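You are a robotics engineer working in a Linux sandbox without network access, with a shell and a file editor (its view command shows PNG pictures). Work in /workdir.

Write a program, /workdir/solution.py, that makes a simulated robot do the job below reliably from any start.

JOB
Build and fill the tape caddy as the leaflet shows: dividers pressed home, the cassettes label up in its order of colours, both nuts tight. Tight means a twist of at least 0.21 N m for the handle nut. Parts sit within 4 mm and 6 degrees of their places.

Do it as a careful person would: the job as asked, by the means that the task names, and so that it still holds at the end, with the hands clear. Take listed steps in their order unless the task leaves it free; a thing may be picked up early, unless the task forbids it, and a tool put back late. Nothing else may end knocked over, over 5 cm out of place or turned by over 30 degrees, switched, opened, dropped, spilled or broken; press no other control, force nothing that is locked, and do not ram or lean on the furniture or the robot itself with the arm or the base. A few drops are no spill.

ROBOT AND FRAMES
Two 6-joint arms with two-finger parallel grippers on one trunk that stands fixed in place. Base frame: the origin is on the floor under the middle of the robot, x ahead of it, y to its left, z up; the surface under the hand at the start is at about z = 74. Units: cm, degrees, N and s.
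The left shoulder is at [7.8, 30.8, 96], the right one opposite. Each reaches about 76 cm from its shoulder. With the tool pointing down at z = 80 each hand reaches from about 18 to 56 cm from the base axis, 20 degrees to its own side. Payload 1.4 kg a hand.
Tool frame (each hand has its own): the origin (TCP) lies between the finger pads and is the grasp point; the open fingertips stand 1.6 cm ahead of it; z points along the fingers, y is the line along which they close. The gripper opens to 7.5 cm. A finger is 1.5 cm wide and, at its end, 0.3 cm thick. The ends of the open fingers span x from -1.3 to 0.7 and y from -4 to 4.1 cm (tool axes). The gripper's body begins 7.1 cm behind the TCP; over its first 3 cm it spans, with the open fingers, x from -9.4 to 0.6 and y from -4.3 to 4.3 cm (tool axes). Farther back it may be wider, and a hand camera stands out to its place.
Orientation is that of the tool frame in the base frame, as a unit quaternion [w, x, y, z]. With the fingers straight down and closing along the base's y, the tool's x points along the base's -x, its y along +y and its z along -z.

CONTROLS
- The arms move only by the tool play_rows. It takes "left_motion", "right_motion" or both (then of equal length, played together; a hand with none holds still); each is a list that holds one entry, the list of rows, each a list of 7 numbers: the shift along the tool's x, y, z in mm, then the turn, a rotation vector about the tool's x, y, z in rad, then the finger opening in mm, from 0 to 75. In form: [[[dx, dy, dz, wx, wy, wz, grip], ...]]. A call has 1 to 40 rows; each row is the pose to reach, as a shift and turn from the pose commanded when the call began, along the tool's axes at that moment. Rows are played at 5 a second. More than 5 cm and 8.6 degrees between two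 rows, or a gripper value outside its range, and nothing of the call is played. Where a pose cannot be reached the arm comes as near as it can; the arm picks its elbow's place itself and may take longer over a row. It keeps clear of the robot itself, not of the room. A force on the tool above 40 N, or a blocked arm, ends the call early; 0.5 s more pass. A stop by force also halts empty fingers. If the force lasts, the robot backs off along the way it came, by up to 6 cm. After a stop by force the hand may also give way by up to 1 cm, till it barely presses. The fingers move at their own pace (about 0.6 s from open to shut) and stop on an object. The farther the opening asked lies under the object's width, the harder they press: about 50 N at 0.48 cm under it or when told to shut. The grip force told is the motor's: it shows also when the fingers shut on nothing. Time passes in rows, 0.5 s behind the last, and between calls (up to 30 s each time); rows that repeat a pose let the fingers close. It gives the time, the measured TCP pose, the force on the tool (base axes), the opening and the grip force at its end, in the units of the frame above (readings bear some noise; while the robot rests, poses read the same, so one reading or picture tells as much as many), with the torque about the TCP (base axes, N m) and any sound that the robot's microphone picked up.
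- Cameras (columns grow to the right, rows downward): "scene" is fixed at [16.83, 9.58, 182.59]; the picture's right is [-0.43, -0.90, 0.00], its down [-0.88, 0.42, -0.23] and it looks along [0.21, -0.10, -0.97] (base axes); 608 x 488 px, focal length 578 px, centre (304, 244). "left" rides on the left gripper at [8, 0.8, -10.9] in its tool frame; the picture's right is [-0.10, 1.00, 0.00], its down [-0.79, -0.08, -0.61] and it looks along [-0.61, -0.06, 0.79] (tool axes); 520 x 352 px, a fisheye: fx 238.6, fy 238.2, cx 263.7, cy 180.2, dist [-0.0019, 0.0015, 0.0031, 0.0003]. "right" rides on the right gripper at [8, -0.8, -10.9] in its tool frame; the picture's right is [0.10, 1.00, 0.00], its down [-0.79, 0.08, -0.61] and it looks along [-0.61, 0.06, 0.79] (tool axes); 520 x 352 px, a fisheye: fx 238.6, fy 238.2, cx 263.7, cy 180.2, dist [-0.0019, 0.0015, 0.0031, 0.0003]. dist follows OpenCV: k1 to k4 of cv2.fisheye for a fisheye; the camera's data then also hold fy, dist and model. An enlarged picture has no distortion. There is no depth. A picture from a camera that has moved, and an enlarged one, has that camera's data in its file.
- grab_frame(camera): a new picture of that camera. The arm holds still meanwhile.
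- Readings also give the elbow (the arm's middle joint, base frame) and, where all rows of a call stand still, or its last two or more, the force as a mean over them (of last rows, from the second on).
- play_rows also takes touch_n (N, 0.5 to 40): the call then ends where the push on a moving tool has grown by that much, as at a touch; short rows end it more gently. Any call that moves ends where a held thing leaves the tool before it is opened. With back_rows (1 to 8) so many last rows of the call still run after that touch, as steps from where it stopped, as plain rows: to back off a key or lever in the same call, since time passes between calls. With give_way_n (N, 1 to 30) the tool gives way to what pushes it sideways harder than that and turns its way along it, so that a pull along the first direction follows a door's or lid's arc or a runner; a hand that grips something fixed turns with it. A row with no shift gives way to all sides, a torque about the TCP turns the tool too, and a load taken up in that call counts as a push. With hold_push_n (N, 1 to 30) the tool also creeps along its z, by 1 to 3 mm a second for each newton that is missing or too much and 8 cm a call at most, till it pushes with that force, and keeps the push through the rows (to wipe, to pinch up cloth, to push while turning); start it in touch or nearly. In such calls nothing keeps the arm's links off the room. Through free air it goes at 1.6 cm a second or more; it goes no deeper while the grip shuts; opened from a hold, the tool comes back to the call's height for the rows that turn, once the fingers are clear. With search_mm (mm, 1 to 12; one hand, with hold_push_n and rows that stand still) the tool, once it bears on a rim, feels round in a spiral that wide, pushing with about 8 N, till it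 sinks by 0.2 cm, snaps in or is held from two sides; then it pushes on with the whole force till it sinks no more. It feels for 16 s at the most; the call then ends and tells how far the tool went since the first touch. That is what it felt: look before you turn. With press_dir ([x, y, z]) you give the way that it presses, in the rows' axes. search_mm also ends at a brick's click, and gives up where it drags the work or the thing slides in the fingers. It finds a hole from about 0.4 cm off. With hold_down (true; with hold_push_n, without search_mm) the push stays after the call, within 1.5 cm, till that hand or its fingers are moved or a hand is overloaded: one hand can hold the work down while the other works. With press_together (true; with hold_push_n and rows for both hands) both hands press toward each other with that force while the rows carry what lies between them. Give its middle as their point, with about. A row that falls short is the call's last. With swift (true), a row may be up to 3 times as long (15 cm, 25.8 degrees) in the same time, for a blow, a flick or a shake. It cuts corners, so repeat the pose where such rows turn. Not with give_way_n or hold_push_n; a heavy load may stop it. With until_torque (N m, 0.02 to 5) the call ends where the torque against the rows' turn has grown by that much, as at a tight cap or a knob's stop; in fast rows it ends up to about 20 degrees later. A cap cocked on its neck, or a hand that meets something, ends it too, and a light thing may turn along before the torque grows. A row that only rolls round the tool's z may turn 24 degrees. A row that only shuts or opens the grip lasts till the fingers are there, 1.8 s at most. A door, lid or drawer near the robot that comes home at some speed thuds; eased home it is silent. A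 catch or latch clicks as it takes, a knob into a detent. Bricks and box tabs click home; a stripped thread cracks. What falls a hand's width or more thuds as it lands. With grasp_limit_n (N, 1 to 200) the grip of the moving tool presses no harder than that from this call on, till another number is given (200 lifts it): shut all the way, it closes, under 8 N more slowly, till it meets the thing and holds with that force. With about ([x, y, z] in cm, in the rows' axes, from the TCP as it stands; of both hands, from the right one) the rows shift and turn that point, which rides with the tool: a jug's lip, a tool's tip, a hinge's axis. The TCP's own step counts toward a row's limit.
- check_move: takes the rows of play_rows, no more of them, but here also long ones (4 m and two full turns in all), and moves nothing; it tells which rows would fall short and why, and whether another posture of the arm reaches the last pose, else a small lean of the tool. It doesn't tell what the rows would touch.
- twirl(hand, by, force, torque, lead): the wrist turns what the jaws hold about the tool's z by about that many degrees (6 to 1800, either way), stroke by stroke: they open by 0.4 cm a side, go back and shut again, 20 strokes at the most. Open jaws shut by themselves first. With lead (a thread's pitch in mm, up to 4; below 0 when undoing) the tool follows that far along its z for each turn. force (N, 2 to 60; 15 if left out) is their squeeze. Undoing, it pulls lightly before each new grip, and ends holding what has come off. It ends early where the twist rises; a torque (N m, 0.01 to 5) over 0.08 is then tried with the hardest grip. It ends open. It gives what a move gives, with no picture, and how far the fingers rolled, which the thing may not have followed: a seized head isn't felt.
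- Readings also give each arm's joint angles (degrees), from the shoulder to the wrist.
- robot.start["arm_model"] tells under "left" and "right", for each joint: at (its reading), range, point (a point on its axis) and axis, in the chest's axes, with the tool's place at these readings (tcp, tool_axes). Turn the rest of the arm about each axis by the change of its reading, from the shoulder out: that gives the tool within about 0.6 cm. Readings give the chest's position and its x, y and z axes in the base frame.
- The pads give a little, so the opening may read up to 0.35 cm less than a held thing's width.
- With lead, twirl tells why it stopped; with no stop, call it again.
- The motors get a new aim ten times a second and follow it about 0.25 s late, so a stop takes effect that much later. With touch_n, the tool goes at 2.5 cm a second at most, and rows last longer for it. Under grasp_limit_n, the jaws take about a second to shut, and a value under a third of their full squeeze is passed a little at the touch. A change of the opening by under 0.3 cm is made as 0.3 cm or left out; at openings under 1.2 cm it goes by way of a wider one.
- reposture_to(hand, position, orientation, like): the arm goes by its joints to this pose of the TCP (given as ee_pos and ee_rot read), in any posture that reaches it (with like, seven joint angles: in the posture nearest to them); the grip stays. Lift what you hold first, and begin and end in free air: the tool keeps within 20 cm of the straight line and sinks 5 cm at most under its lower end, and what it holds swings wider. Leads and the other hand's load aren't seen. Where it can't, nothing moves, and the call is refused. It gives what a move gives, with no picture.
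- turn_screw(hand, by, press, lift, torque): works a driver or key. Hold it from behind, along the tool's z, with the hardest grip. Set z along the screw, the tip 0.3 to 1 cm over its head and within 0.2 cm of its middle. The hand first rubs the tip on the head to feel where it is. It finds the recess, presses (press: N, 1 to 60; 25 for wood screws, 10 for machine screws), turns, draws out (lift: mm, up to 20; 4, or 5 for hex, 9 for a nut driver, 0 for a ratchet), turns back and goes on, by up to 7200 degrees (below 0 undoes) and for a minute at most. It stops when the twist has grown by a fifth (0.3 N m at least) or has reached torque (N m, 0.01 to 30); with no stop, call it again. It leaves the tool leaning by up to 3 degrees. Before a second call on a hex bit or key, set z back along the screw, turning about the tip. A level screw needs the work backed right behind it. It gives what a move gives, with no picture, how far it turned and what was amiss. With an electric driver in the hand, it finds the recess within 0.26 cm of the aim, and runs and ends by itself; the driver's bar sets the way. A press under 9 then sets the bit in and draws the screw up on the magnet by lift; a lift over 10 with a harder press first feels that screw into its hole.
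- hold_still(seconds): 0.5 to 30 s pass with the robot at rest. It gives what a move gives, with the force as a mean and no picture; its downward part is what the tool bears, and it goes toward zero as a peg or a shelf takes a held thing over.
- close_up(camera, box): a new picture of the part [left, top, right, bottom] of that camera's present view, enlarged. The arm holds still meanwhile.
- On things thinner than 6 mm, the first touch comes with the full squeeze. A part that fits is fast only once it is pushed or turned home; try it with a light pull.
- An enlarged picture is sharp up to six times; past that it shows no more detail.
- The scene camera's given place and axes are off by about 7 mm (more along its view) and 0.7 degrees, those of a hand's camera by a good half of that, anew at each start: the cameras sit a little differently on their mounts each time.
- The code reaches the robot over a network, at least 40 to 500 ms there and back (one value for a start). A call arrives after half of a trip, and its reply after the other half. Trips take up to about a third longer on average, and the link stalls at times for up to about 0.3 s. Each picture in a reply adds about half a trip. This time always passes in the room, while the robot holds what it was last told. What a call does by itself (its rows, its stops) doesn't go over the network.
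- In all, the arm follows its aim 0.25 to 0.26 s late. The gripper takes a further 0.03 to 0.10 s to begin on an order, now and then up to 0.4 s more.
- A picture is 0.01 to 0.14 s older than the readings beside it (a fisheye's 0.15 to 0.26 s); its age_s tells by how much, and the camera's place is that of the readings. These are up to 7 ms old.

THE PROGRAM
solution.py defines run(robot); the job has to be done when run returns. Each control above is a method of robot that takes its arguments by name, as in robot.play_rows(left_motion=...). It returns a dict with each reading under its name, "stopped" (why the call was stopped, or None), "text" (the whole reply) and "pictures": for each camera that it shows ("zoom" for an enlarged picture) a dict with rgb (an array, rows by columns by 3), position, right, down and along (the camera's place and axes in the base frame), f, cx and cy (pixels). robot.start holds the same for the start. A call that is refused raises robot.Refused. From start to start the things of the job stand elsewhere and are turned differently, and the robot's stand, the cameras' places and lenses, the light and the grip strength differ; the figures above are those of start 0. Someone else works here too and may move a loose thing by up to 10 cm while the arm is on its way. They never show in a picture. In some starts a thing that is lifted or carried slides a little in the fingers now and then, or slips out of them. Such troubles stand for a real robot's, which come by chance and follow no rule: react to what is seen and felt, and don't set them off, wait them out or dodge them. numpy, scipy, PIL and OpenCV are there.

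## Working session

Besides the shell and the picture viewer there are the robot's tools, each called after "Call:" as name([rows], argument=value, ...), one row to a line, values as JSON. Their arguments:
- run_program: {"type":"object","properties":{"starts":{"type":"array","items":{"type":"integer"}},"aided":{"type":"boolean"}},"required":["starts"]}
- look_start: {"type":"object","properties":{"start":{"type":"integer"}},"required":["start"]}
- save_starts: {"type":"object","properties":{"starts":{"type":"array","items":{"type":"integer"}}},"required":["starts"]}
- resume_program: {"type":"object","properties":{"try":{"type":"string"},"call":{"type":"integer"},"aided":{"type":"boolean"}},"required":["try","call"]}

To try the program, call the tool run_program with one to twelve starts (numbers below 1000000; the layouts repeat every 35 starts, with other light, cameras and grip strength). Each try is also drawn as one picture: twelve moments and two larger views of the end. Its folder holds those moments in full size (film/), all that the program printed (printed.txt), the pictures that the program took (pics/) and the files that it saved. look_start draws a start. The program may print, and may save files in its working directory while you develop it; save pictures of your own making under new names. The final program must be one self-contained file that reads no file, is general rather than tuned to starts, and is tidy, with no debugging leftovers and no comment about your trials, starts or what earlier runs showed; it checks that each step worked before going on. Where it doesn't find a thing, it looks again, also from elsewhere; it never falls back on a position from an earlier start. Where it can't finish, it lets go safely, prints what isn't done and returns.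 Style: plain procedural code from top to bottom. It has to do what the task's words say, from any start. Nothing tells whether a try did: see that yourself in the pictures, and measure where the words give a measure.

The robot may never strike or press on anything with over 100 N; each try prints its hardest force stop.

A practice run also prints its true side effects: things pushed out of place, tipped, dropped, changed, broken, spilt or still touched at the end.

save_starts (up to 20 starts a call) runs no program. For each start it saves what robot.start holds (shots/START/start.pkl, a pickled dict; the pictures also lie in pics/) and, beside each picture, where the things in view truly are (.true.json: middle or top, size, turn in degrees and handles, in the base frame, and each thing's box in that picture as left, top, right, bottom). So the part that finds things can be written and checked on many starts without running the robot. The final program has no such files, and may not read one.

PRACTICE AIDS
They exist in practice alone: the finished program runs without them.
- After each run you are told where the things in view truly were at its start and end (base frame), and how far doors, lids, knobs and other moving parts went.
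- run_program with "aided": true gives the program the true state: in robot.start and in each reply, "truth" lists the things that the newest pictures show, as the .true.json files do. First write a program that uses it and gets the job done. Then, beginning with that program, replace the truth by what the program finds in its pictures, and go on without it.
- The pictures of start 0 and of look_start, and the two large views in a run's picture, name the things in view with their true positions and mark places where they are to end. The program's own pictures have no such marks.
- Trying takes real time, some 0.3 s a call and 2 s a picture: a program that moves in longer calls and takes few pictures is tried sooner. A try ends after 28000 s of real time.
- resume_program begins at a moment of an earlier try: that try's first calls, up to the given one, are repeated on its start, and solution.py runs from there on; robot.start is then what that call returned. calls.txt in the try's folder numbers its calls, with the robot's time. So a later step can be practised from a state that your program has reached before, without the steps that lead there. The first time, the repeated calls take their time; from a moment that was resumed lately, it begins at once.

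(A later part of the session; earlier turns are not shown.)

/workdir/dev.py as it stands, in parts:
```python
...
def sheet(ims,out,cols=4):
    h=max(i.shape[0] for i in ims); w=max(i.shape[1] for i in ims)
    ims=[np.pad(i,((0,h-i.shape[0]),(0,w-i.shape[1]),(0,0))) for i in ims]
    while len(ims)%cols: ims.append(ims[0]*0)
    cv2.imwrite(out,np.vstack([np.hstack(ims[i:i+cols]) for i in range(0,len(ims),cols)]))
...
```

```bash
cd /workdir && cat src/kin.py src/coll.py src/cam.py
```

```text
import time
import numpy as np
import cv2
from functools import lru_cache
from scipy.spatial import ConvexHull
from scipy.spatial.transform import Rotation

ARM = {}


def rot(v):
    return cv2.Rodrigues(np.asarray(v, float).reshape(3, 1))[0]


def rotvec(R):
    return Rotation.from_matrix(R).as_rotvec()


def pose(R, p):
    T = np.eye(4)
    T[:3, :3], T[:3, 3] = R, p
    return T


def inv(T):
    return pose(T[:3, :3].T, -T[:3, :3].T @ T[:3, 3])


def read_pose(r, hand):
    w, x, y, z = r[hand + "_ee_rot"]
    return pose(Rotation.from_quat([x, y, z, w]).as_matrix(), r[hand + "_ee_pos"])


def tool_axes(yaw, tilt):
    down = np.diag([-1.0, 1.0, -1.0])
    return rot([0, 0, np.radians(yaw)]) @ rot([0, -np.radians(tilt), 0]) @ down


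def rows_to(cmd, goal, grip, step=3.0, turn=6.0):
    d = inv(cmd) @ goal
    w = rotvec(d[:3, :3])
    n = int(max(1, np.ceil(np.linalg.norm(d[:3, 3]) / step), np.ceil(np.degrees(np.linalg.norm(w)) / turn)))
    return [[float(x) for x in (*(d[:3, 3] * 10 * k / n), *(w * k / n), grip)] for k in range(1, n + 1)]


def load_arms(start):
    """Link lengths and joint ranges, from the robot's own arm model."""
    chest = np.array(start["chest position"], float)
    for hand in ("left", "right"):
        m = start["arm_model"][hand]
        used = [0, 1, 3, 4, 5, 6]
        q = np.radians(np.array(m["at"])[used])
        P = np.array(m["point"], float)[used] + chest
        A = np.array(m["axis"], float)[used]
        A /= np.linalg.norm(A, axis=1)[:, None]
        u, _, vt = np.linalg.svd(np.array(m["tool_axes"], float).T)
        tool = pose(u @ vt, np.array(m["tcp"]) + chest)
        wrist = P[4] + A[4] * np.dot(P[5] - P[4], A[4])
        fore = P[3] - P[2]
        ARM[hand] = dict(
            q=q, P=P, A=A, tool=tool, side=A[0][2], foot=P[0], range=np.radians(np.array(m["range"])[used]),
            out=np.linalg.norm((P[1] - P[0])[:2]), height=P[1][2], upper=np.linalg.norm(P[2] - P[1]),
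            fore=np.linalg.norm(fore), bend=q[1] + q[2] - np.arctan2(np.linalg.norm(fore[:2]), fore[2]),
            drop=np.linalg.norm(wrist - P[3]), wrist=(inv(tool) @ np.append(wrist, 1))[:3])


def forward(hand, q):
    """Tool pose, joint points and joint axes at the joint angles q."""
    a = ARM[hand]
    T, points, axes = np.eye(4), [], []
    for p, axis, turn in zip(a["P"], a["A"], q - a["q"]):
        points.append(T[:3, :3] @ p + T[:3, 3])
        axes.append(T[:3, :3] @ axis)
        R = rot(axis * turn)
        T = T @ pose(R, p - R @ p)
    return T @ a["tool"], np.array(points), np.array(axes)


def inverse(hand, T):
    """Joint angles for tool poses T (any leading shape) and the room, in degrees, left to the nearest limit."""
    a = ARM[hand]
    R = T[..., :3, :3]
    W = T[..., :3, 3] + R @ a["wrist"] - a["foot"] * [1, 1, 0]
    az = np.arctan2(W[..., 1], W[..., 0])
    c, s = np.cos(az), np.sin(az)
    z, x = R[..., 2], R[..., 0]
    zr, zn = z[..., 0] * c + z[..., 1] * s, -z[..., 0] * s + z[..., 1] * c
    pitch = np.arctan2(zr, z[..., 2]) % (2 * np.pi)
    r = np.hypot(W[..., 0], W[..., 1]) - a["drop"] * np.sin(pitch) - a["out"]
    h = W[..., 2] - a["drop"] * np.cos(pitch) - a["height"]
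    d = np.hypot(r, h)
    elbow = np.arccos(np.clip((d * d - a["upper"] ** 2 - a["fore"] ** 2) / (2 * a["upper"] * a["fore"]), -1, 1))
    q2 = np.arctan2(r, h) - np.arctan2(a["fore"] * np.sin(elbow), a["upper"] + a["fore"] * np.cos(elbow))
    q3 = elbow + a["bend"]
    ahead = np.stack([-np.cos(pitch) * c, -np.cos(pitch) * s, np.sin(pitch)], -1)
    roll = np.arctan2(-np.sum(x * np.cross(ahead, z), -1), -np.sum(x * ahead, -1))
    q = np.stack([az * a["side"], q2, q3, pitch - q2 - q3,
                  np.pi / 2 - a["side"] * np.arcsin(np.clip(zn, -1, 1)), -a["side"] * roll], -1)
    room = np.degrees(np.minimum(q - a["range"][:, 0], a["range"][:, 1] - q).min(-1))
    return q, np.minimum(room, (a["upper"] + a["fore"] - d) * 6)


FINGER = [(1.6, -0.6, 0.3), (0.9, -1.2, 0.45), (0.2, -1.85, 0.6), (-0.6, -2.5, 0.75), (-1.6, -3.4, 1.1),
          (-2.6, -4.3, 1.5), (-3.6, -5.5, 1.85), (-4.4, -7.2, 2.15), (-4.9, -9.4, 2.5), (-6.7, -9.4, 2.5)]


def hand_balls(hand, gap):
    """The gripper as balls (x, y, z, radius) in the tool frame; the fingers come first."""
    balls = []
    for z, back, thick in FINGER:
        for x in np.linspace(back, 0.6, int((0.6 - back) / 1.1) + 2):
            balls += [(x, s * (gap / 2 + t), z, 0) for s in (-1, 1) for t in (0, thick)]
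    balls += [(x, y, -7.7, 1.1) for x in np.linspace(-8.5, -0.3, 6) for y in np.linspace(-3.4, 3.4, 5)]
    balls += [(-4.4, 0, z, 3.1) for z in (-10.3, -12.3, -14.3)] + [(-8.2, 0, -9.6, 1.7)]
    side = 0.85 if hand == "left" else -0.85
    balls += [(x, side, -12.1, 0.7) for x in np.linspace(-1, 7, 7)] + [(8.6, side, -11.8, 1.55)]
    return np.array(balls)


def arm_balls(hand, q):
    """The wrist, forearm and elbow as balls in the base frame, for joint angles of any leading shape."""
    a = ARM[hand]
    az, pitch = q[..., 0] * a["side"], q[..., 1] + q[..., 2] + q[..., 3]

    def ray(angle):
        return np.stack([np.sin(angle) * np.cos(az), np.sin(angle) * np.sin(az), np.cos(angle)], -1)

    shoulder = [a["foot"][0], a["foot"][1], a["height"]] + a["out"] * ray(az * 0 + np.pi / 2)
    elbow = shoulder + a["upper"] * ray(q[..., 1])
    fourth = elbow + a["fore"] * ray(q[..., 1] + q[..., 2] - a["bend"])
    wrist = fourth + a["drop"] * ray(pitch)
    points = [wrist, wrist + 5.0 * ray(pitch - np.pi / 2), fourth]
    points += [fourth + (elbow - fourth) * k for k in (0.25, 0.5, 0.75, 1.0)]
    points += [elbow + (shoulder - elbow) * k for k in (0.33, 0.66)]
    radii = np.array([3.8, 3.8, 4.6, 3.8, 3.8, 4.2, 5.5, 4.0, 4.0])
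    points = np.stack(points, -2)
    return np.concatenate([points, np.broadcast_to(radii[:, None], points.shape[:-1] + (1,))], -1)


def place_balls(T, balls):
    points = np.einsum("...ij,nj->...ni", T[..., :3, :3], balls[:, :3]) + T[..., None, :3, 3]
    return np.concatenate([points, np.broadcast_to(balls[:, 3:], points.shape[:-1] + (1,))], -1)


def box_gap(points, T, half):
    d = np.abs((points - T[:3, 3]) @ T[:3, :3]) - half
    return np.linalg.norm(np.maximum(d, 0), axis=-1) + np.minimum(d.max(-1), 0)


def clearance(balls, boxes):
    """Least distance between the balls (..., n, 4) and the boxes, for each leading index."""
    flat = balls.reshape(-1, 4)
    gap = np.full(len(flat), 9.0)
    for T, half in boxes:
        reach = np.abs(T[:3, :3]) @ half + 9.0
        near = np.flatnonzero((np.abs(flat[:, :3] - T[:3, 3]) < reach).all(1))
        gap[near] = np.minimum(gap[near], box_gap(flat[near, :3], T, half) - flat[near, 3])
    return gap.reshape(balls.shape[:-1]).min(-1)


def camera_pose(pic):
    u, _, vt = np.linalg.svd(np.column_stack([pic["right"], pic["down"], pic["along"]]))
    return pose(u @ vt, pic["position"])


def project(pic, P):
    """Pixels of points given in the camera's frame."""
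    if "dist" not in pic:
        z = np.maximum(P[..., 2], 1e-3)
        return np.stack([pic["cx"] + pic["f"] * P[..., 0] / z, pic["cy"] + pic["f"] * P[..., 1] / z], -1)
    r = np.hypot(P[..., 0], P[..., 1]) + 1e-9
    a = np.arctan2(r, P[..., 2])
    k = pic["dist"]
    s = a * (1 + a ** 2 * (k[0] + a ** 2 * (k[1] + a ** 2 * (k[2] + a ** 2 * k[3])))) / r
    return np.stack([pic["cx"] + pic["f"] * s * P[..., 0], pic["cy"] + pic["fy"] * s * P[..., 1]], -1)


def rays(pic, uv):
    """Unit directions, in the camera's frame, of pixels."""
    x, y = (uv[..., 0] - pic["cx"]) / pic["f"], (uv[..., 1] - pic["cy"]) / pic.get("fy", pic["f"])
    if "dist" not in pic:
        d = np.stack([x, y, np.ones_like(x)], -1)
        return d / np.linalg.norm(d, axis=-1, keepdims=True)
    r = np.hypot(x, y) + 1e-9
    a, k = r, pic["dist"]
    for _ in range(4):
        a = r / (1 + a ** 2 * (k[0] + a ** 2 * (k[1] + a ** 2 * (k[2] + a ** 2 * k[3]))))
    return np.stack([np.sin(a) * x / r, np.sin(a) * y / r, np.cos(a)], -1)


def apply(T, P):
    return np.asarray(P, float) @ T[:3, :3].T + T[:3, 3]
```

```bash
cd /workdir && cat src/shapes.py src/track.py src/parts.py
```

```text
PAINT = dict(table=(110, 165, 160), pale=(232, 198, 132), brown=(150, 102, 76), brass=(228, 175, 42),
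             white=(235, 232, 222), hole=(45, 35, 25), tray=(200, 198, 185), cap=(70, 110, 215),
             green=(55, 145, 65), red=(205, 45, 40), blue=(55, 100, 200), yellow=(240, 205, 45),
             purple=(110, 55, 160), orange=(240, 125, 45), black=(52, 54, 54))


def box(centre, size, paint, bevel=0.0, edges=True):
    half = np.array(size, float) / 2
    normals = np.vstack([np.eye(3), -np.eye(3)])
    return dict(kind="box", T=pose(np.eye(3), centre), half=half, paint=paint, bevel=bevel, edges=edges,
                normals=normals, offsets=np.tile(half, 2), reach=np.linalg.norm(half))


def cone(foot, radii, height, paint, turn=(0, 0, 0), edges="sides top foot"):
    """A cylinder or a cone's stump that stands on foot, along z turned by turn."""
    a = np.arange(16) * np.pi / 8
    r0, r1 = np.broadcast_to(radii, 2)
    slope = np.arctan2(r0 - r1, height)
    normals = np.vstack([np.column_stack([np.cos(a) * np.cos(slope), np.sin(a) * np.cos(slope),
                                          np.full(16, np.sin(slope))]), [[0, 0, 1], [0, 0, -1]]])
    R = rot(turn)
    return dict(kind="cone", T=pose(R, foot + R[:, 2] * height / 2), radii=(r0, r1), paint=paint, edges=edges,
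                half=np.array([max(r0, r1), max(r0, r1), height / 2]), normals=normals,
                offsets=np.r_[np.full(16, (r0 + r1) / 2 * np.cos(slope)), height / 2, height / 2],
                reach=np.hypot(max(r0, r1), height / 2))


def hole(centre, radius, turn=(0, 0, 0), edges="top"):
    return cone(centre, radius, 0.004, "hole", turn, edges)


def hull(points, grow):
    points = np.array(points, float)
    middle = points.mean(0)
    planes = np.unique(np.round(ConvexHull(points - middle).equations, 5), axis=0)
    return dict(kind="hull", T=pose(np.eye(3), middle), paint="hand", edges=False, normals=planes[:, :3],
                offsets=grow - planes[:, 3], reach=np.linalg.norm(points - middle, axis=1).max() + 2 * grow)


@lru_cache(64)
def hand_shape(gap, grow=0.2):
    solids = []
    for s in (-1, 1):
        for part in (FINGER[:4], FINGER[3:7], FINGER[6:]):
            solids.append(hull([(x, s * (gap / 2 + t), z) for z, back, thick in part
                                for x in (back, 0.6) for t in (0, thick)], grow))
    solids.append(hull([(x, y, z) for x in (-9.5, 0.9) for y in (-6.3, 6.3) for z in (-6.0, -8.6)], grow))
    solids.append(hull([(x, y, z) for x in (-7.5, -1.3) for y in (-3.2, 3.2) for z in (-8.6, -20)], grow))
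    return solids


def cast(origins, directions, solids):
    """For each ray: the distance to the first solid, its index (-1 for none) and the normal there."""
    n = len(directions)
    origins = np.broadcast_to(origins, (n, 3))
    depth, index, normal = np.full(n, np.inf), np.full(n, -1), np.zeros((n, 3))
    for k, (T, s) in enumerate(solids):
        to = T[:3, 3] - origins
        along = np.sum(to * directions, 1)
        near = np.flatnonzero(np.sum(to * to, 1) - along ** 2 < s["reach"] ** 2)
        if len(near) == 0:
            continue
        normals = s["normals"] @ T[:3, :3].T
        rate = directions[near] @ normals.T + 1e-12
        t = (s["offsets"] + to[near] @ normals.T) / rate
        entries = np.where(rate < 0, t, -np.inf)
        face = entries.argmax(1)
        enter = entries[np.arange(len(near)), face]
        hit = (enter < np.where(rate > 0, t, np.inf).min(1)) & (enter > 0) & (enter < depth[near])
        depth[near[hit]], index[near[hit]], normal[near[hit]] = enter[hit], k, normals[face[hit]]
    return depth, index, normal


def outline(s, eye, spacing):
    """The edges of a solid as seen from eye: a list of (points, tangents) in the solid's frame."""
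    found, half = [], s["half"]

    def line(a, b):
        length = np.linalg.norm(b - a)
        n = int(np.clip(length / spacing, 1, 30) + 0.99)
        k = (np.arange(n) + 0.5) / n
        found.append((a + np.outer(k, b - a), np.tile((b - a) / length, (n, 1))))

    if s["kind"] == "box":
        for i in range(3):
            j, k = (i + 1) % 3, (i + 2) % 3
            for sj, sk in ((1, 1), (1, -1), (-1, 1), (-1, -1)):
                seen = int(sj * eye[j] > half[j]) + int(sk * eye[k] > half[k])
                if seen == 0 or half[i] < 0.15:
                    continue
                mid, out, along = np.zeros(3), np.zeros(3), np.eye(3)[i]
                mid[j], mid[k], out[j], out[k] = sj * (half[j] - s["bevel"]), sk * (half[k] - s["bevel"]), sj, sk
                if seen == 1:
                    side = np.cross(along, eye - mid)
                    out = side * np.sign(side @ out)
                mid += out * s["bevel"] / np.linalg.norm(out)
                end = along * (half[i] - min(0.15, half[i] / 3))
                line(mid - end, mid + end)
        return found
    r0, r1 = s["radii"]
    facing = np.arctan2(eye[1], eye[0])
    spread = np.arccos(np.clip((r0 + (r1 - r0) * (eye[2] + half[2]) / (2 * half[2]))
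                               / (np.hypot(eye[0], eye[1]) + 1e-9), -1, 1))
    if "sides" in s["edges"] and 0.05 < spread < 3.1:
        for a in (facing - spread, facing + spread):
            c = np.array([np.cos(a), np.sin(a), 0])
            line(c * r0 - [0, 0, half[2]], c * r1 + [0, 0, half[2]])
    for name, r, z in (("top", r1, half[2]), ("foot", r0, -half[2])):
        if name in s["edges"]:
            span = np.pi if np.sign(z) * (eye[2] - z) > 0 else spread
            n = int(np.clip(2 * span * r / spacing, 8 * span / np.pi, 24) + 0.5)
            a = facing + span * ((np.arange(n) + 0.5) / max(n, 1) * 2 - 1)
            found.append((np.column_stack([r * np.cos(a), r * np.sin(a), np.full(n, z)]),
                          np.column_stack([-np.sin(a), np.cos(a), np.zeros(n)])))
    return found


def moved(T, d):
    """T shifted by d[:3] and turned by d[3:], both in its own axes."""
    return T @ pose(rot(d[3:]), d[:3])


def offset(T0, T):
    d = inv(T0) @ T
    return np.r_[d[:3, 3], rotvec(d[:3, :3])]


def spread_out(shape, T):
    return [(T @ s["T"], s) for s in shape]


def expected_colour(solids, index, normal, up):
    paints = np.array([PAINT.get(s["paint"], (np.nan,) * 3) for _, s in solids] + [(np.nan,) * 3], float)
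    shade = np.clip(normal @ up, -0.3, 1)[:, None]
    return np.log(paints[index] * (np.array([0.52, 0.58, 0.6]) * (1 - shade) + shade) + 8)


def edge_samples(pic, T, shape, others, up, step=14.0):
    """The visible edge points of a body at T in the camera's frame, with the colour step to expect at each."""
    own = spread_out(shape, T)
    P, tangent, edge = [], [], []
    for Ts, s in own:
        if s["edges"]:
            for p, t in outline(s, inv(Ts)[:3, 3], step * np.linalg.norm(Ts[:3, 3]) / pic["f"]):
                P.append(apply(Ts, p))
                tangent.append(t @ Ts[:3, :3].T)
                edge.append(np.full(len(p), len(edge)))
    P, tangent, edge = np.vstack(P), np.vstack(tangent), np.concatenate(edge)
    uv = project(pic, P)
    along = project(pic, P + 0.01 * tangent) - uv
    along /= np.linalg.norm(along, axis=1, keepdims=True) + 1e-12
    keep = (P[:, 2] > 2) & in_view(pic, uv, 3)
    P, uv, along, edge = P[keep], uv[keep], along[keep], edge[keep]
    across = along[:, ::-1] * [1, -1]
    solids, n, dist = own + others, len(P), np.linalg.norm(P, axis=1)
    depth, index, normal = cast(np.zeros(3), rays(pic, np.vstack([uv + 1.5 * across, uv - 1.5 * across])), solids)
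    hand = np.array([s["paint"] == "hand" for _, s in solids] + [False])[index]
    colour = expected_colour(solids, index, normal, up)
    mine = (index >= 0) & (index < len(own))
    ahead = cast(np.zeros(3), P / dist[:, None], solids)[0] > dist - 0.3 - 2 * dist / pic["f"]
    keep = ahead & (mine[:n] | mine[n:]) & ~hand[:n] & ~hand[n:]
    change = colour[:n] - colour[n:]
    change += 1.5 * (change - change.mean(1, keepdims=True))
    size = np.linalg.norm(change, axis=1)
    keep &= ~((size < 0.05) & (np.sum(normal[:n] * normal[n:], 1) > 0.9))
    known = size > 0.25
    change = np.where(known[:, None], change / (size[:, None] + 1e-9), 0.0)
    return dict(X=apply(inv(T), P[keep]), across=across[keep], change=change[keep], known=known[keep],
                edge=edge[keep], dist=dist[keep])


def in_view(pic, uv, border):
    h, w = pic["rgb"].shape[:2]
    ok = (uv[..., 0] > border) & (uv[..., 0] < w - 1 - border) & (uv[..., 1] > border) & (uv[..., 1] < h - 1 - border)
    if "dist" in pic:
        ok &= np.hypot(uv[..., 0] - pic["cx"], uv[..., 1] - pic["cy"]) < 250 - border
    return ok


def pixel_rates(pic, T, X):
    """Pixels of body points and how they move with the body's six degrees of freedom."""
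    uv = project(pic, apply(T, X))
    return uv, np.stack([(project(pic, apply(moved(T, d), X)) - uv) / 1e-4 for d in np.eye(6) * 1e-4], -1)


def smooth(pic, sigma):
    key = "blur %.1f" % sigma
    if key not in pic:
        pic[key] = cv2.GaussianBlur(pic["rgb"].astype(np.float32), (0, 0), sigma)
    return pic[key]


def pick_pixels(image, uv):
    uv = np.ascontiguousarray(uv, np.float32)
    return cv2.remap(image, uv[..., 0], uv[..., 1], cv2.INTER_LINEAR, borderMode=cv2.BORDER_REPLICATE)


def step_strength(step, m):
    """How strongly relative colour steps (samples, places, rgb) look like the expected ones."""
    step = 2.5 * step - 1.5 * step.mean(-1, keepdims=True)
    signed = np.einsum("nkc,nc->nk", step, m["change"].astype(np.float32))
    return np.where(m["known"][:, None], signed, 0.7 * np.linalg.norm(step, axis=-1))


def coarse_match(pics, T, cov, shape, others, up, rng):
    """Search the poses that cov allows for the one whose edges fit best, from blurred to sharp."""
    root = np.linalg.cholesky(cov + 1e-12 * np.eye(6))
    T0, centre, width = T, np.zeros(6), 1.15 * np.eye(6)
    for _ in range(9):
        T = moved(T0, root @ centre)
        draws = rng.standard_normal((700, 6)) @ width.T
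        draws[0] = 0
        score, total, widest = np.zeros(len(draws)), 0, 0.0
        for pic in pics:
            m = edge_samples(pic, T, shape, others, up, 22.0)
            if len(m["X"]) < 4:
                continue
            some = rng.permutation(len(m["X"]))[:130]
            m = {k: v[some] for k, v in m.items()}
            uv, J = pixel_rates(pic, T, m["X"])
            shift = (J @ root).astype(np.float32) @ draws.T.astype(np.float32)
            scatter = np.median(np.linalg.norm(shift, axis=1))
            sigma = 2.0 ** np.clip(np.round(np.log2(scatter / 4 + 1e-6)), 0, 3)
            at, side = uv[:, None] + shift.transpose(0, 2, 1), 1.3 * sigma * m["across"][:, None]
            a, b = pick_pixels(smooth(pic, sigma), at + side), pick_pixels(smooth(pic, sigma), at - side)
            score += np.tanh(step_strength(2 * (a - b) / (a + b + 16), m) / 0.45).sum(0)
            total, widest = total + len(uv), max(widest, scatter)
        if total == 0:
            return T
        score = 60 * score / total - 0.5 * np.sum((centre + draws) ** 2, 1)
        best = draws[np.argsort(-score)[:14]]
        lead = 0.6 * best[0] + 0.4 * best[:4].mean(0)
        centre = centre + lead
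        width = np.linalg.cholesky(0.55 * (best - lead).T @ (best - lead) / len(best) + 0.15 * width @ width.T)
        if widest < 3.0:
            break
    return moved(T0, root @ centre)


def edge_offsets(pic, T, m, reach):
    """How far across each edge sample the picture's edge lies, and how much it is to be trusted."""
    uv, J = pixel_rates(pic, T, m["X"])
    t = np.arange(-reach - 1.5, reach + 1.6, 0.5)
    along = m["across"][:, ::-1] * [-1, 1]
    at = uv[:, None] + t[:, None] * m["across"][:, None]
    profile = sum(pick_pixels(smooth(pic, 0.8), at + k * along[:, None]) for k in (-1.5, 0, 1.5)) / 3
    strength = step_strength((profile[:, 4:] - profile[:, :-4]) / (profile.mean(1, keepdims=True) + 12), m)
    t, left, mid, right = t[3:-3], strength[:, :-2], strength[:, 1:-1], strength[:, 2:]
    peak = (mid >= left) & (mid > right) & (mid > 0.035)
    k = np.argmax(np.where(peak, np.sqrt(np.abs(mid)) * np.exp(-0.5 * (t / (0.7 * reach)) ** 2), 0), 1)
    i = np.arange(len(uv))
    bend = left[i, k] - 2 * mid[i, k] + right[i, k] - 1e-9
    found = t[k] + 0.25 * np.clip((left[i, k] - right[i, k]) / bend, -1, 1)
    trust = np.where(peak[i, k], np.clip(mid[i, k] / 0.15, 0, 1), 0.0)
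    return found, trust, np.einsum("nc,ncd->nd", m["across"], J)


def match(pics, T0, cov, shape, others, up, search=True):
    """Fit a body's pose in the camera's frame. Gives the pose, its covariance and the share of edges found."""
    T = coarse_match(pics, T0, cov, shape, others, up, np.random.default_rng(0)) if search else T0
    prior = np.linalg.inv(cov + 1e-12 * np.eye(6))
    info, share, count = prior, 0.0, 0
    for reach in (7.0, 5.0, 3.5, 3.0):
        found, trust, J, noise, crowd = [], [], [], [], []
        for pic in pics:
            m = edge_samples(pic, T, shape, others, up)
            if len(m["X"]):
                for store, value in zip((found, trust, J), edge_offsets(pic, T, m, reach)):
                    store.append(value)
                noise.append(np.hypot(0.35, 0.012 * pic["f"] / m["dist"]))
                crowd.append(np.maximum(np.bincount(m["edge"])[m["edge"]] / 4, 1))
        if not found:
            return T0, cov, 0.0, 0
        found, trust, J, noise, crowd = (np.concatenate(v) for v in (found, trust, J, noise, crowd))
        d = np.zeros(6)
        for scale in (1.0, 0.7, 0.5, 0.4, 0.4):
            miss = found - J @ d
            w = trust / crowd / noise ** 2 / (1 + (miss / np.maximum(scale * reach * 0.5, 1.3 * noise)) ** 2) ** 2
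            info = prior + J.T @ (J * w[:, None])
            d = np.linalg.solve(info, J.T @ (w * found) - prior @ offset(T0, T))
        T = moved(T, d)
        share, count = np.mean((np.abs(found - J @ d) < 0.6 + 1.8 * noise) & (trust > 0.3)), len(found)
    return T, np.linalg.inv(info), share, count


TABLE_Z = 74.0
G = dict(plate=1.4, mid=-2.43, pitch=3.345, rod=12.02, dy=1.92, dr=0.3, dh=0.85, tip=0.17, th=0.15, rr=0.4,
         rail=0.8, rail_w=0.8, rail_l=22.0, rail_y=6.1, rx=13.72, rad=1.62, bev=0.0, rbev=0.1, dyu=1.92)


def base_shape(g):
    top = g["plate"]
    shape = [box([0, 0, top / 2], [33.2, 13.2, top], "brown", g["bev"]), hole([g["rx"], 0, top], g["rad"])]
    shape += [box([g["mid"], s * g["rail_y"], top + g["rail"] / 2], [g["rail_l"], g["rail_w"], g["rail"]], "brown",
                  g["rbev"]) for s in (-1, 1)]
    rods = [g["mid"] - g["rod"], g["mid"] + g["rod"]]
    shape += [cone([x, 0, top], g["rr"], 15.4 - top, "steel", edges="sides top") for x in rods]
    for x in rods + [g["mid"] + g["pitch"] * (k - 2.5) for k in range(6)]:
        for s in (-1, 1):
            y = s * (g["dyu"] if x in rods else g["dy"])
            shape += [cone([x, y, top], g["dr"], g["dh"], "pale", edges="sides"),
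                      cone([x, y, top + g["dh"]], (g["dr"], g["tip"]), g["th"], "pale", edges="top")]
    return shape
```

View /workdir/start0/pics/000_scene.png

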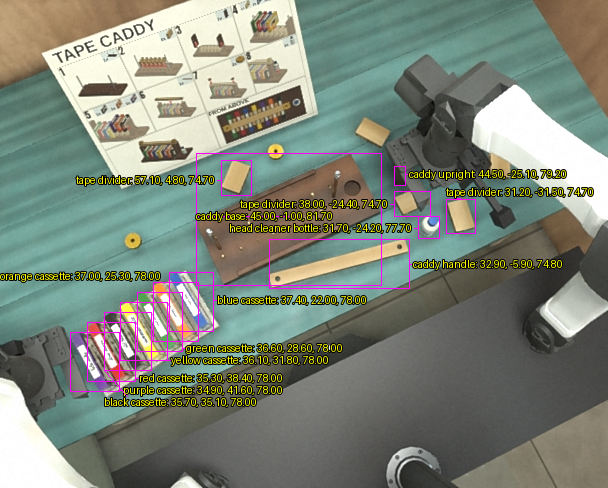

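```bash
cd /workdir && cat src/devmove.py src/devcal.py src/devcal_fn.py dev.py mont.py topview.py show_truth.py t4.py t6.py; ls v | head -80; ls runs/002_start0 runs/002_start0/pics runs/008_start0 | head -80
```

```text
import pickle
CMD={}
LOG=[]
def joints(r,h): return np.radians(np.array(r[h+'_joint angles'])[[0,1,3,4,5,6]])
def dev_init(robot):
    load_arms(robot.start)
    for h in ARM: CMD[h]=read_pose(robot.start,h)
def jmove(robot,h,goal,grip=75,**kw):
    q0=inverse(h,CMD[h])[0]; q1,room=inverse(h,goal)
    assert room>0,(room,np.degrees(q1))
    n=1
    while True:
        Ts=[CMD[h]]+[forward(h,q0+(q1-q0)*k/n)[0] for k in range(1,n)]+[goal]
        ds=[inv(a)@b for a,b in zip(Ts,Ts[1:])]
        if max(np.linalg.norm(d[:3,3]) for d in ds)<4 and max(np.linalg.norm(rotvec(d[:3,:3])) for d in ds)<0.13: break
        n+=1
    Ts=Ts[1:]+[goal]
    for i in range(0,len(Ts),40):
        rows=[]
        for T in Ts[i:i+40]:
            d=inv(CMD[h])@T
            rows.append([float(x) for x in (*(d[:3,3]*10),*rotvec(d[:3,:3]),grip)])
        r=robot.play_rows(**{h+'_motion':[rows]},**kw)
        CMD[h]=Ts[i:i+40][-1]
    e=inv(goal)@read_pose(r,h)
    print(h,'t %.1f'%r['clock'],'err',np.round(read_pose(r,h)[:3,3]-goal[:3,3],2),np.round(np.degrees(rotvec(e[:3,:3])),1),r[h+'_force'],r['stopped'],[k for k in r if 'reach' in k or 'short' in k])
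    return r
def snap(robot,cam,box,r,tag=''):
    if box is None: p=robot.grab_frame(camera=cam)['pictures'][cam]
    else: p=robot.close_up(camera=cam,box=[int(b) for b in box])['pictures']['zoom']
    LOG.append(dict(tag=tag,cam=cam,pic=p,r={k:v for k,v in r.items() if k not in('truth','pictures','text')}))
    return p
def dump():
    pickle.dump(LOG,open('log.pkl','wb'))
def proj_pin(p,X):
    d=np.asarray(X,float)-p['position']
    z=d@p['along']
    return np.stack([p['cx']+p['f']*(d@p['right'])/z,p['cy']+p['f']*(d@p['down'])/z],-1)

def truth_boxes(start):
    boxes=[(pose(np.eye(3),[60,0,70]),np.array([40,90,6.5])),(pose(np.eye(3),[5,0,85]),np.array([11,42,4.]))]
    for t in start['truth']:
        if t['tilt']==0: boxes.append((pose(rot([0,0,np.radians(t['yaw'])]),t['centre']),np.array(t['size'])/2))
        if t['name']=='caddy base': B=pose(rot([0,0,np.radians(t['yaw'])]),[*t['centre'][:2],74])
    boxes.append((pose(np.eye(3),[B[0,3]+27,0,90]),np.array([12,40,25.])))
    return boxes,B
def path_ok(h,q0,q1,boxes,m):
    qs=np.array([q0+(q1-q0)*k for k in np.linspace(0.1,1,20)])
    Ts=np.array([forward(h,q)[0] for q in qs])
    return min(clearance(place_balls(Ts,hand_balls(h,7.5)),boxes).min(),clearance(arm_balls(h,qs),boxes).min())>m
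def run(robot):
    dev_init(robot)
    rng=np.random.default_rng(1)
    boxes,B=truth_boxes(robot.start)
    corners=apply(B,[[x,y,1.4] for x in(-16.6,16.6) for y in(-6.6,6.6)]+[[-14.5,0,15.4],[9.5,0,15.4]])
    for h,o in (('right','left'),('left','right')):
        s=1 if o=='left' else -1
        jmove(robot,o,forward(o,np.radians([-25,-10,95,65,90,0]))[0])
        pic=robot.start['pictures'][h]
        mount=inv(read_pose(robot.start,h))@camera_pose(pic)
        n=0
        while n<N_POSES:
            T=pose(tool_axes(rng.uniform(-100,100),rng.uniform(-25,60))@rot([rng.uniform(-.5,.5),0,0]),[rng.uniform(28,58),-s*rng.uniform(-10,35),rng.uniform(80,102)])
            q,room=inverse(h,T)
            if room<4: continue
            P=apply(inv(T@mount),corners)
            u=project(pic,P)
            ok=(u[:,0]>40)&(u[:,0]<480)&(u[:,1]>5)&(u[:,1]<225)
            if ok[:4].sum()<4 or not path_ok(h,inverse(h,CMD[h])[0],q,boxes,2.5): continue
            r=jmove(robot,h,T)
            r=robot.hold_still(seconds=0.5)
            snap(robot,h,None,r,'full')
            lo=np.maximum(u[ok].min(0)-20,0); hi=np.minimum(u[ok].max(0)+20,[520,352])
            snap(robot,h,[*lo,*hi],r,'zoom')
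            n+=1
    LOG.append(dict(tag='B',B=B))
    dump()
N_POSES=30

def truth_boxes(start):
    boxes=[(pose(np.eye(3),[60,0,70]),np.array([40,90,6.5])),(pose(np.eye(3),[5,0,85]),np.array([11,42,4.]))]
    for t in start['truth']:
        if t['tilt']==0: boxes.append((pose(rot([0,0,np.radians(t['yaw'])]),t['centre']),np.array(t['size'])/2))
        if t['name']=='caddy base': B=pose(rot([0,0,np.radians(t['yaw'])]),[*t['centre'][:2],74])
    boxes.append((pose(np.eye(3),[B[0,3]+27,0,90]),np.array([12,40,25.])))
    return boxes,B
def path_ok(h,q0,q1,boxes,m):
    qs=np.array([q0+(q1-q0)*k for k in np.linspace(0.1,1,20)])
    Ts=np.array([forward(h,q)[0] for q in qs])
    return min(clearance(place_balls(Ts,hand_balls(h,7.5)),boxes).min(),clearance(arm_balls(h,qs),boxes).min())>m
import sys,pickle,json,os
for _m in os.environ.get('MODS','kin coll cam shapes track parts devmove').split():
    exec(compile(open(f'/workdir/src/{_m}.py').read(),f'/workdir/src/{_m}.py','exec'))
np.set_printoptions(precision=3,suppress=True,linewidth=200)
load_arms(pickle.load(open('/workdir/shots/0/start.pkl','rb')))
def draw(pic,T,shape,others,up,scale=1,im=None,col=(0,0,255),step=6.0):
    if im is None: im=cv2.resize(np.ascontiguousarray(pic['rgb'][...,::-1]),None,fx=scale,fy=scale,interpolation=cv2.INTER_CUBIC)
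    m=edge_samples(pic,T,shape,others,up,step)
    for u in project(pic,apply(T,m['X'])):
        cv2.circle(im,(int(((u[0]+.5)*scale-.5)*16),int(((u[1]+.5)*scale-.5)*16)),16,col,-1,cv2.LINE_AA,4)
    return im
def sheet(ims,out,cols=4):
    h=max(i.shape[0] for i in ims); w=max(i.shape[1] for i in ims)
    ims=[np.pad(i,((0,h-i.shape[0]),(0,w-i.shape[1]),(0,0))) for i in ims]
    while len(ims)%cols: ims.append(ims[0]*0)
    cv2.imwrite(out,np.vstack([np.hstack(ims[i:i+cols]) for i in range(0,len(ims),cols)]))
def cam_cov(Tcb,pos,ang):
    # covariance of body pose (body axes) from camera uncertainty
    Tb=inv(Tcb); R=Tb[:3,:3]; p=Tb[:3,3]
    A=np.zeros((6,6)); A[:3,:3]=R; A[3:,3:]=R; A[:3,3:]=np.cross(np.eye(3),p)@R
    return A@np.diag([pos**2]*3+[np.radians(ang)**2]*3)@A.T
def truth0():
    out=[]
    for c in ('scene','right','left'):
        for t in json.load(open(f'/workdir/shots/0/pics/000_{c}.true.json'))['things']:
            if not any(t['centre']==o['centre'] for o in out): out.append(t)
    return out
def world0(C):
    W=inv(C); o=spread_out([box([55,0,73],[64,150,2],'table',edges=False)],W)
    for t in truth0():
        if t['name']=='caddy base': continue
        sz=t['size'] if t['tilt']==0 else [3.8,6,1.4]
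        paint={'caddy upright':'brown','tape divider':'pale','caddy handle':'pale','head cleaner bottle':'white'}.get(t['name'],t['name'].split()[0])
        o+=spread_out([box([0,0,0],sz,paint)],W@pose(rot([0,0,np.radians(t['yaw'])]),t['centre']))
    return o
def all_points(pic,T,shape,step=14.0,ref=None):
    P=[]
    for k,(Ts,s) in enumerate(spread_out(shape,T)):
        if s['edges']:
            for p,t in outline(s,inv(Ts)[:3,3],step*np.linalg.norm(Ts[:3,3])/pic['f']): P.append(apply(Ts,p))
    return np.vstack(P)
def fit_geometry(views,make,g,names,rounds=(8,8,6,5,4,3,3),sd=0.3):
    """views: list of dict(pic,T,others,up,cov)"""
    from scipy.spatial import cKDTree
    for reach in rounds:
        shape=make(g); shapes=[make({**g,n:g[n]+1e-3}) for n in names]
        H=np.eye(len(names))/sd**2; b=np.zeros(len(names)); store=[]; allm=[]
        for v in views:
            pic,T=v['pic'],v['T']
            m=edge_samples(pic,T,shape,v['others'],v['up'])
            if len(m['X'])<10: store.append(None); continue
            found,trust,J=edge_offsets(pic,T,m,reach)
            P=apply(T,m['X']); K=[]
            for s2 in shapes:
                Q=all_points(pic,T,s2); d,i=cKDTree(Q).query(P)
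                k=np.sum((project(pic,Q[i])-project(pic,P))*m['across'],1)/1e-3; k[d>0.02]=0; K.append(k)
            K=np.array(K).T
            w=trust/(1+(found/(0.4*reach))**2)**2
            A=J.T@(J*w[:,None])+np.linalg.inv(v['cov']); Bm=J.T@(K*w[:,None]); a=J.T@(w*found)
            H+=K.T@(K*w[:,None])-Bm.T@np.linalg.solve(A,Bm); b+=K.T@(w*found)-Bm.T@np.linalg.solve(A,a)
            store.append((A,Bm,a)); allm.append(found[trust>0.3])
        d=np.linalg.solve(H,b)
        for n,x in zip(names,d): g[n]+=x
        for v,s in zip(views,store):
            if s is not None: v['T']=moved(v['T'],np.linalg.solve(s[0],s[2]-s[1]@d))
        print(reach,'mad %.2f'%np.median(np.abs(np.concatenate(allm))),' '.join('%s=%.3f'%(n,g[n]) for n in names))
    return g
import sys
from PIL import Image
def mont(files,out,cols=2,scale=1.0):
    ims=[Image.open(f).convert('RGB') for f in files]
    ims=[i.resize((int(i.width*scale),int(i.height*scale)),Image.LANCZOS) for i in ims]
    w=max(i.width for i in ims);h=max(i.height for i in ims)
    rows=(len(ims)+cols-1)//cols
    m=Image.new('RGB',(w*cols,h*rows))
    for k,i in enumerate(ims): m.paste(i,((k%cols)*w,(k//cols)*h))
    m.save(out)
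if __name__=='__main__':
    mont(sys.argv[4:],sys.argv[1],int(sys.argv[2]),float(sys.argv[3]))
import sys,pickle,json; sys.path.insert(0,'/workdir/src')
from kin import *
exec(open('/workdir/src/devmove.py').read())
ims=[]
for s in sys.argv[2:]:
    d=pickle.load(open(f'shots/{s}/start.pkl','rb')); p=d['pictures']['scene']
    k=3.6
    xs=np.arange(92,15,-1/k); ys=np.arange(62,-66,-1/k)
    X=np.stack(np.broadcast_arrays(xs[:,None],ys[None,:],74.7),-1)
    u=proj_pin(p,X).astype(np.float32)
    im=cv2.remap(p['rgb'][...,::-1].copy(),u[...,0],u[...,1],cv2.INTER_LINEAR)
    P=lambda x,y:(int((62-y)*k),int((92-x)*k))
    for y in (30,-30):
        for r in (49,66): cv2.circle(im,P(6,y),int(r*k),(255,255,255),1)
    for x in range(20,90,10): cv2.putText(im,str(x),P(x,61),0,0.35,(0,0,255))
    cv2.putText(im,s,(220,14),0,0.6,(0,0,255),2)
    ims.append(im)
while len(ims)%4: ims.append(ims[0]*0)
cv2.imwrite(sys.argv[1],np.vstack([np.hstack(ims[i:i+4]) for i in range(0,len(ims),4)]))
import json,sys,glob
for s in sys.argv[1:]:
    seen={}
    for c in ('scene','right','left'):
        for t in json.load(open(f'shots/{s}/pics/000_{c}.true.json'))['things']:
            seen[(t['name'],tuple(t['centre']))]=t
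    print('---',s)
    for k,t in sorted(seen.items()):
        print(t['name'],t['centre'],t['size'],t['yaw'],t['tilt'],{k:v for k,v in t.items() if k not in('name','centre','size','yaw','tilt','box','foot_top_z')})
exec(open('dev.py').read())
from scipy.optimize import least_squares
out=pickle.load(open('v/res3.pkl','rb'))
def torques(h,q):
    T,P,A=forward(h,q)
    m=[(P[1]*.5+P[2]*.5,1.0,2),(P[2]*.5+P[3]*.5,0.9,3),(P[3]*.3+P[4]*.7,0.45,4),(apply(T,[-4.4,0,-15]),0.4,5),(apply(T,[-4.0,0,-9]),0.7,6)]
    tau=np.zeros(6)
    for c,w,k in m:
        for j in range(k): tau[j]+=A[j]@np.cross(c-P[j],[0,0,-9.81*w])/100
    return tau
for h in ('right','left'):
    V=[o for o in out if o['h']==h]
    mount=inv(read_pose(V[0]['r'],h))@V[0]['Cr']
    Q=[joints(o['r'],h) for o in V]; TAU=[torques(h,q) for q in Q]
    def model(x,k,mode):
        dq=x[:6].copy()
        if mode>0: dq=dq+x[12:18]*TAU[k]
        if mode>1: dq=dq+x[18:24]*np.tanh(TAU[k]/0.1)*[0,0,0,1,1,1]
        return moved(forward(h,Q[k]+np.radians(dq))[0]@mount,x[6:12]*[1,1,1,.01745,.01745,.01745])
    for mode in range(3):
        def f(x):
            r=[offset(model(x,k,mode),o['C'])*[10,10,10,573,573,573] for k,o in enumerate(V)]
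            return np.r_[np.concatenate(r)*np.tile([1,1,1,.5,.5,.5],len(V)),x[6:9]/.3,x[9:12]/.3,x[:6]/3,x[12:]/3]
        s=least_squares(f,np.zeros(24),loss='soft_l1')
        r=np.array([offset(model(s.x,k,mode),o['C'])*[10,10,10,57.3,57.3,57.3] for k,o in enumerate(V)])
        print(h,mode,'rms mm/deg',r.std(0),'\n   off',s.x[:6],'mount',s.x[6:12],'\n   comp',s.x[12:18],'back',s.x[18:])
    # per-view joint residuals
    M=moved(mount,s.x[6:12]*[1,1,1,.01745,.01745,.01745])
    for k,o in enumerate(V[:14]):
        print(np.degrees(Q[k]).round(0),np.degrees(inverse(h,o['C']@inv(M))[0]-Q[k]).round(2),TAU[k].round(2))
exec(open('t4.py').read().split("for h in ('right','left')")[0])
L=pickle.load(open('runs/007_start0/log.pkl','rb'))[:-1]
def fk(h,q,geo):
    a=ARM[h]; T=np.eye(4)
    for p,axis,turn,g in zip(a['P'],a['A'],q-a['q'],geo):
        R=rot(axis*turn); Rg=rot(np.radians(g[3:]))
        T=T@pose(Rg,p-Rg@p+g[:3])@pose(R,p-R@p)
    return T@a['tool']
for h in ('right','left'):
    V=[o for o in out if o['h']==h and o['i'] not in (0,30)]
    mount=inv(read_pose(V[0]['r'],h))@V[0]['Cr']
    Q=[joints(o['r'],h) for o in V]; TAU=[torques(h,q) for q in Q]
    DQ=[np.degrees(joints(o['r'],h)-joints(L[2*o['i']-2]['r'],h)) for o in V]
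    def model(x,k,mode):
        dq=x[:6]+x[12:18]*TAU[k]+x[18:24]*np.tanh(DQ[k]/2)
        geo=np.zeros((6,6))
        if 'b' in mode: geo[0]=x[24:30]
        if 'l' in mode: geo[1:,:3]=x[30:45].reshape(5,3)
        if 'g' in mode: dq=dq+x[45:51]*(Q[k]-np.mean(Q,0))
        C=moved(fk(h,Q[k]+np.radians(dq),geo)@mount,x[6:12]*[1,1,1,.01745,.01745,.01745])
        if 'f' in mode: C=moved(C,np.array([0,0,x[51]*0.01*V[k]['T'][2,3],0,0,0]))
        return C
    for mode in ('b','l','g','f','bf','blg'):
        def f(x):
            r=[offset(model(x,k,mode),o['C'])*[10,10,10,573,573,573] for k,o in enumerate(V)]
            return np.r_[np.concatenate(r)*np.tile([1,1,1,.5,.5,.5],len(V)),x[6:9]/.3,x[9:12]/.3,x[:6]/3,x[12:]/1]
        s=least_squares(f,np.zeros(52),loss='soft_l1',max_nfev=15)
        r=np.array([offset(model(s.x,k,mode),o['C'])*[10,10,10,57.3,57.3,57.3] for k,o in enumerate(V)])
        x=s.x.round(2)
        print(h,mode,'rms',r.std(0).round(2),'off',x[:6],'mount',x[6:12],'\n      comp',x[13:17],'dir',x[18:24],x[24:][np.abs(s.x[24:])>1e-6])
a.png
b.png
g0.png
g1.png
g10.png
g11.png
g2.png
g3.png
g4.png
g5.png
g6.png
g7.png
g8.png
g9.png
res1.pkl
res2.pkl
res3.pkl
runs/002_start0:
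calls.txt
film
film.png
pics
printed.txt
solution.py

runs/002_start0/pics:
000_left.json
000_left.png
000_right.json
000_right.png
000_scene.json
000_scene.png
001_zoom.json
001_zoom.png
002_zoom.json
002_zoom.png
003_zoom.json
003_zoom.png
004_zoom.json
004_zoom.png
005_zoom.json
005_zoom.png
006_zoom.json
006_zoom.png
007_zoom.json
007_zoom.png
008_zoom.json
008_zoom.png
009_zoom.json
009_zoom.png
010_zoom.json
010_zoom.png
011_zoom.json
011_zoom.png
012_zoom.json
012_zoom.png
013_zoom.json
013_zoom.png

runs/008_start0:
calls.txt
film
film.png
log.pkl
log.txt
pics
printed.txt
solution.py
```

```bash
cd /workdir && python mont.py v/a.png 4 0.6 runs/002_start0/pics/0{01,02,03,04,05,06,07,08,09,10,11,12}_zoom.png
```

```text
(no output)
```

View /workdir/v/a.png

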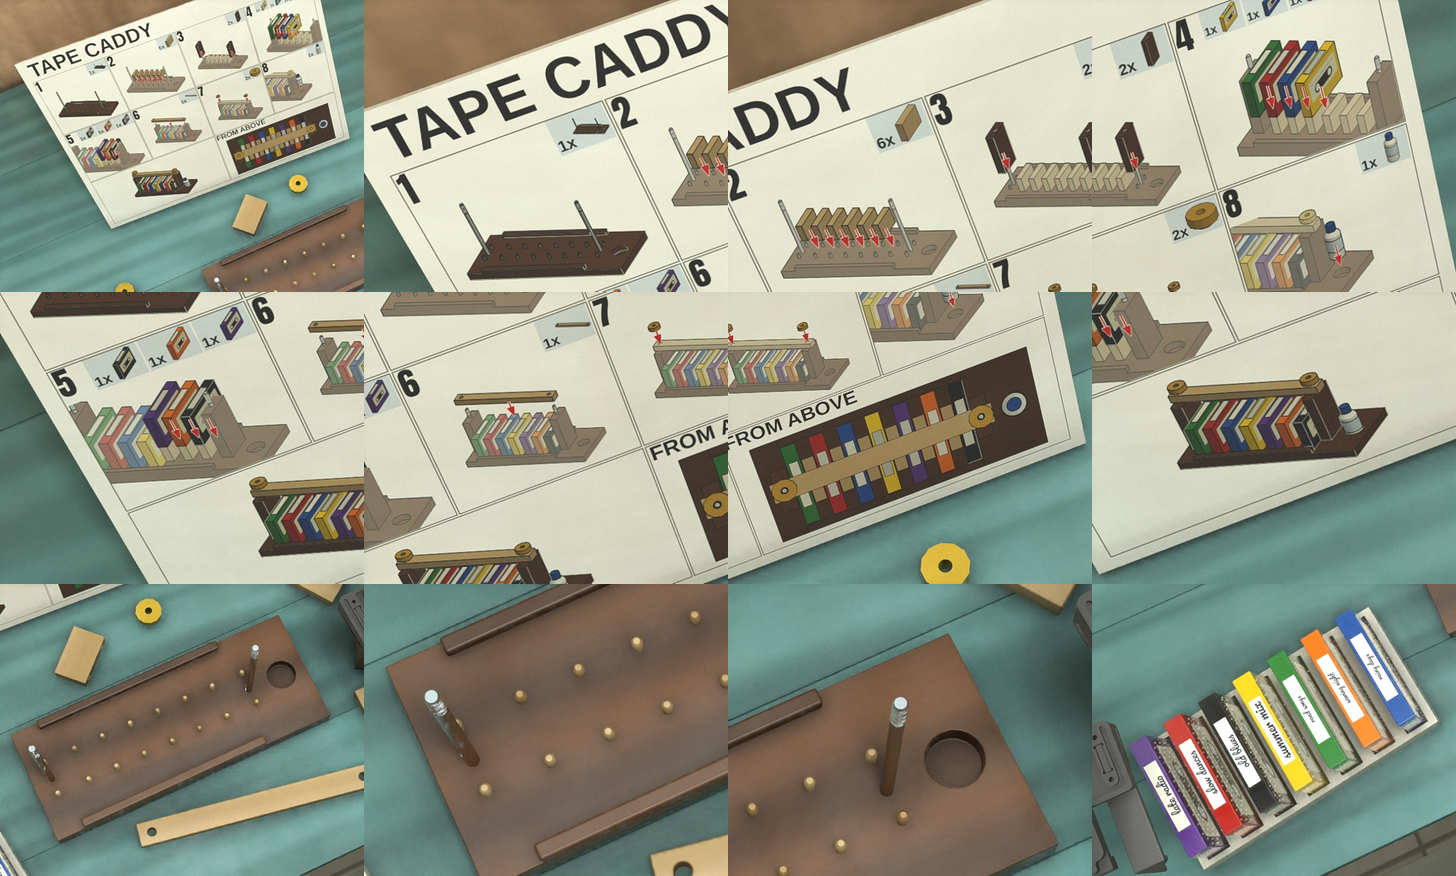

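```bash
cd /workdir && cat > t7.py <<'E'
exec(open('dev.py').read())
L=pickle.load(open('runs/008_start0/log.pkl','rb'))
for i,l in enumerate(L): print(i,l['tag'],l.get('cam'),l['pic']['rgb'].shape if 'pic' in l else '',round(l['pic']['f']) if 'pic' in l else '')
ims=[np.ascontiguousarray(l['pic']['rgb'][...,::-1]) for l in L if 'pic' in l and 'dist' not in l['pic']]
sheet([cv2.resize(i,None,fx=.7,fy=.7,interpolation=cv2.INTER_AREA) for i in ims],'v/a.png',4)
E
python t7.py
```

```text
0 dowel right (520, 520, 3) 1721
1 rodtop right (520, 520, 3) 1076
2 rodtop2 right (520, 520, 3) 949
3 recess right (520, 520, 3) 890
4 rail right (520, 520, 3) 941
5 bottle right (520, 520, 3) 554
6 upright right (520, 520, 3) 687
7 handle right (520, 520, 3) 707
8 div right (520, 520, 3) 697
9 div2 right (520, 520, 3) 714
10 div3 right (520, 520, 3) 729
11 nut left (520, 520, 3) 957
12 nut2 left (520, 520, 3) 950
13 rack left (520, 520, 3) 392
14 rack2 left (520, 520, 3) 298
15 rack3 left (520, 520, 3) 157
16 rail2 left (520, 520, 3) 747
```

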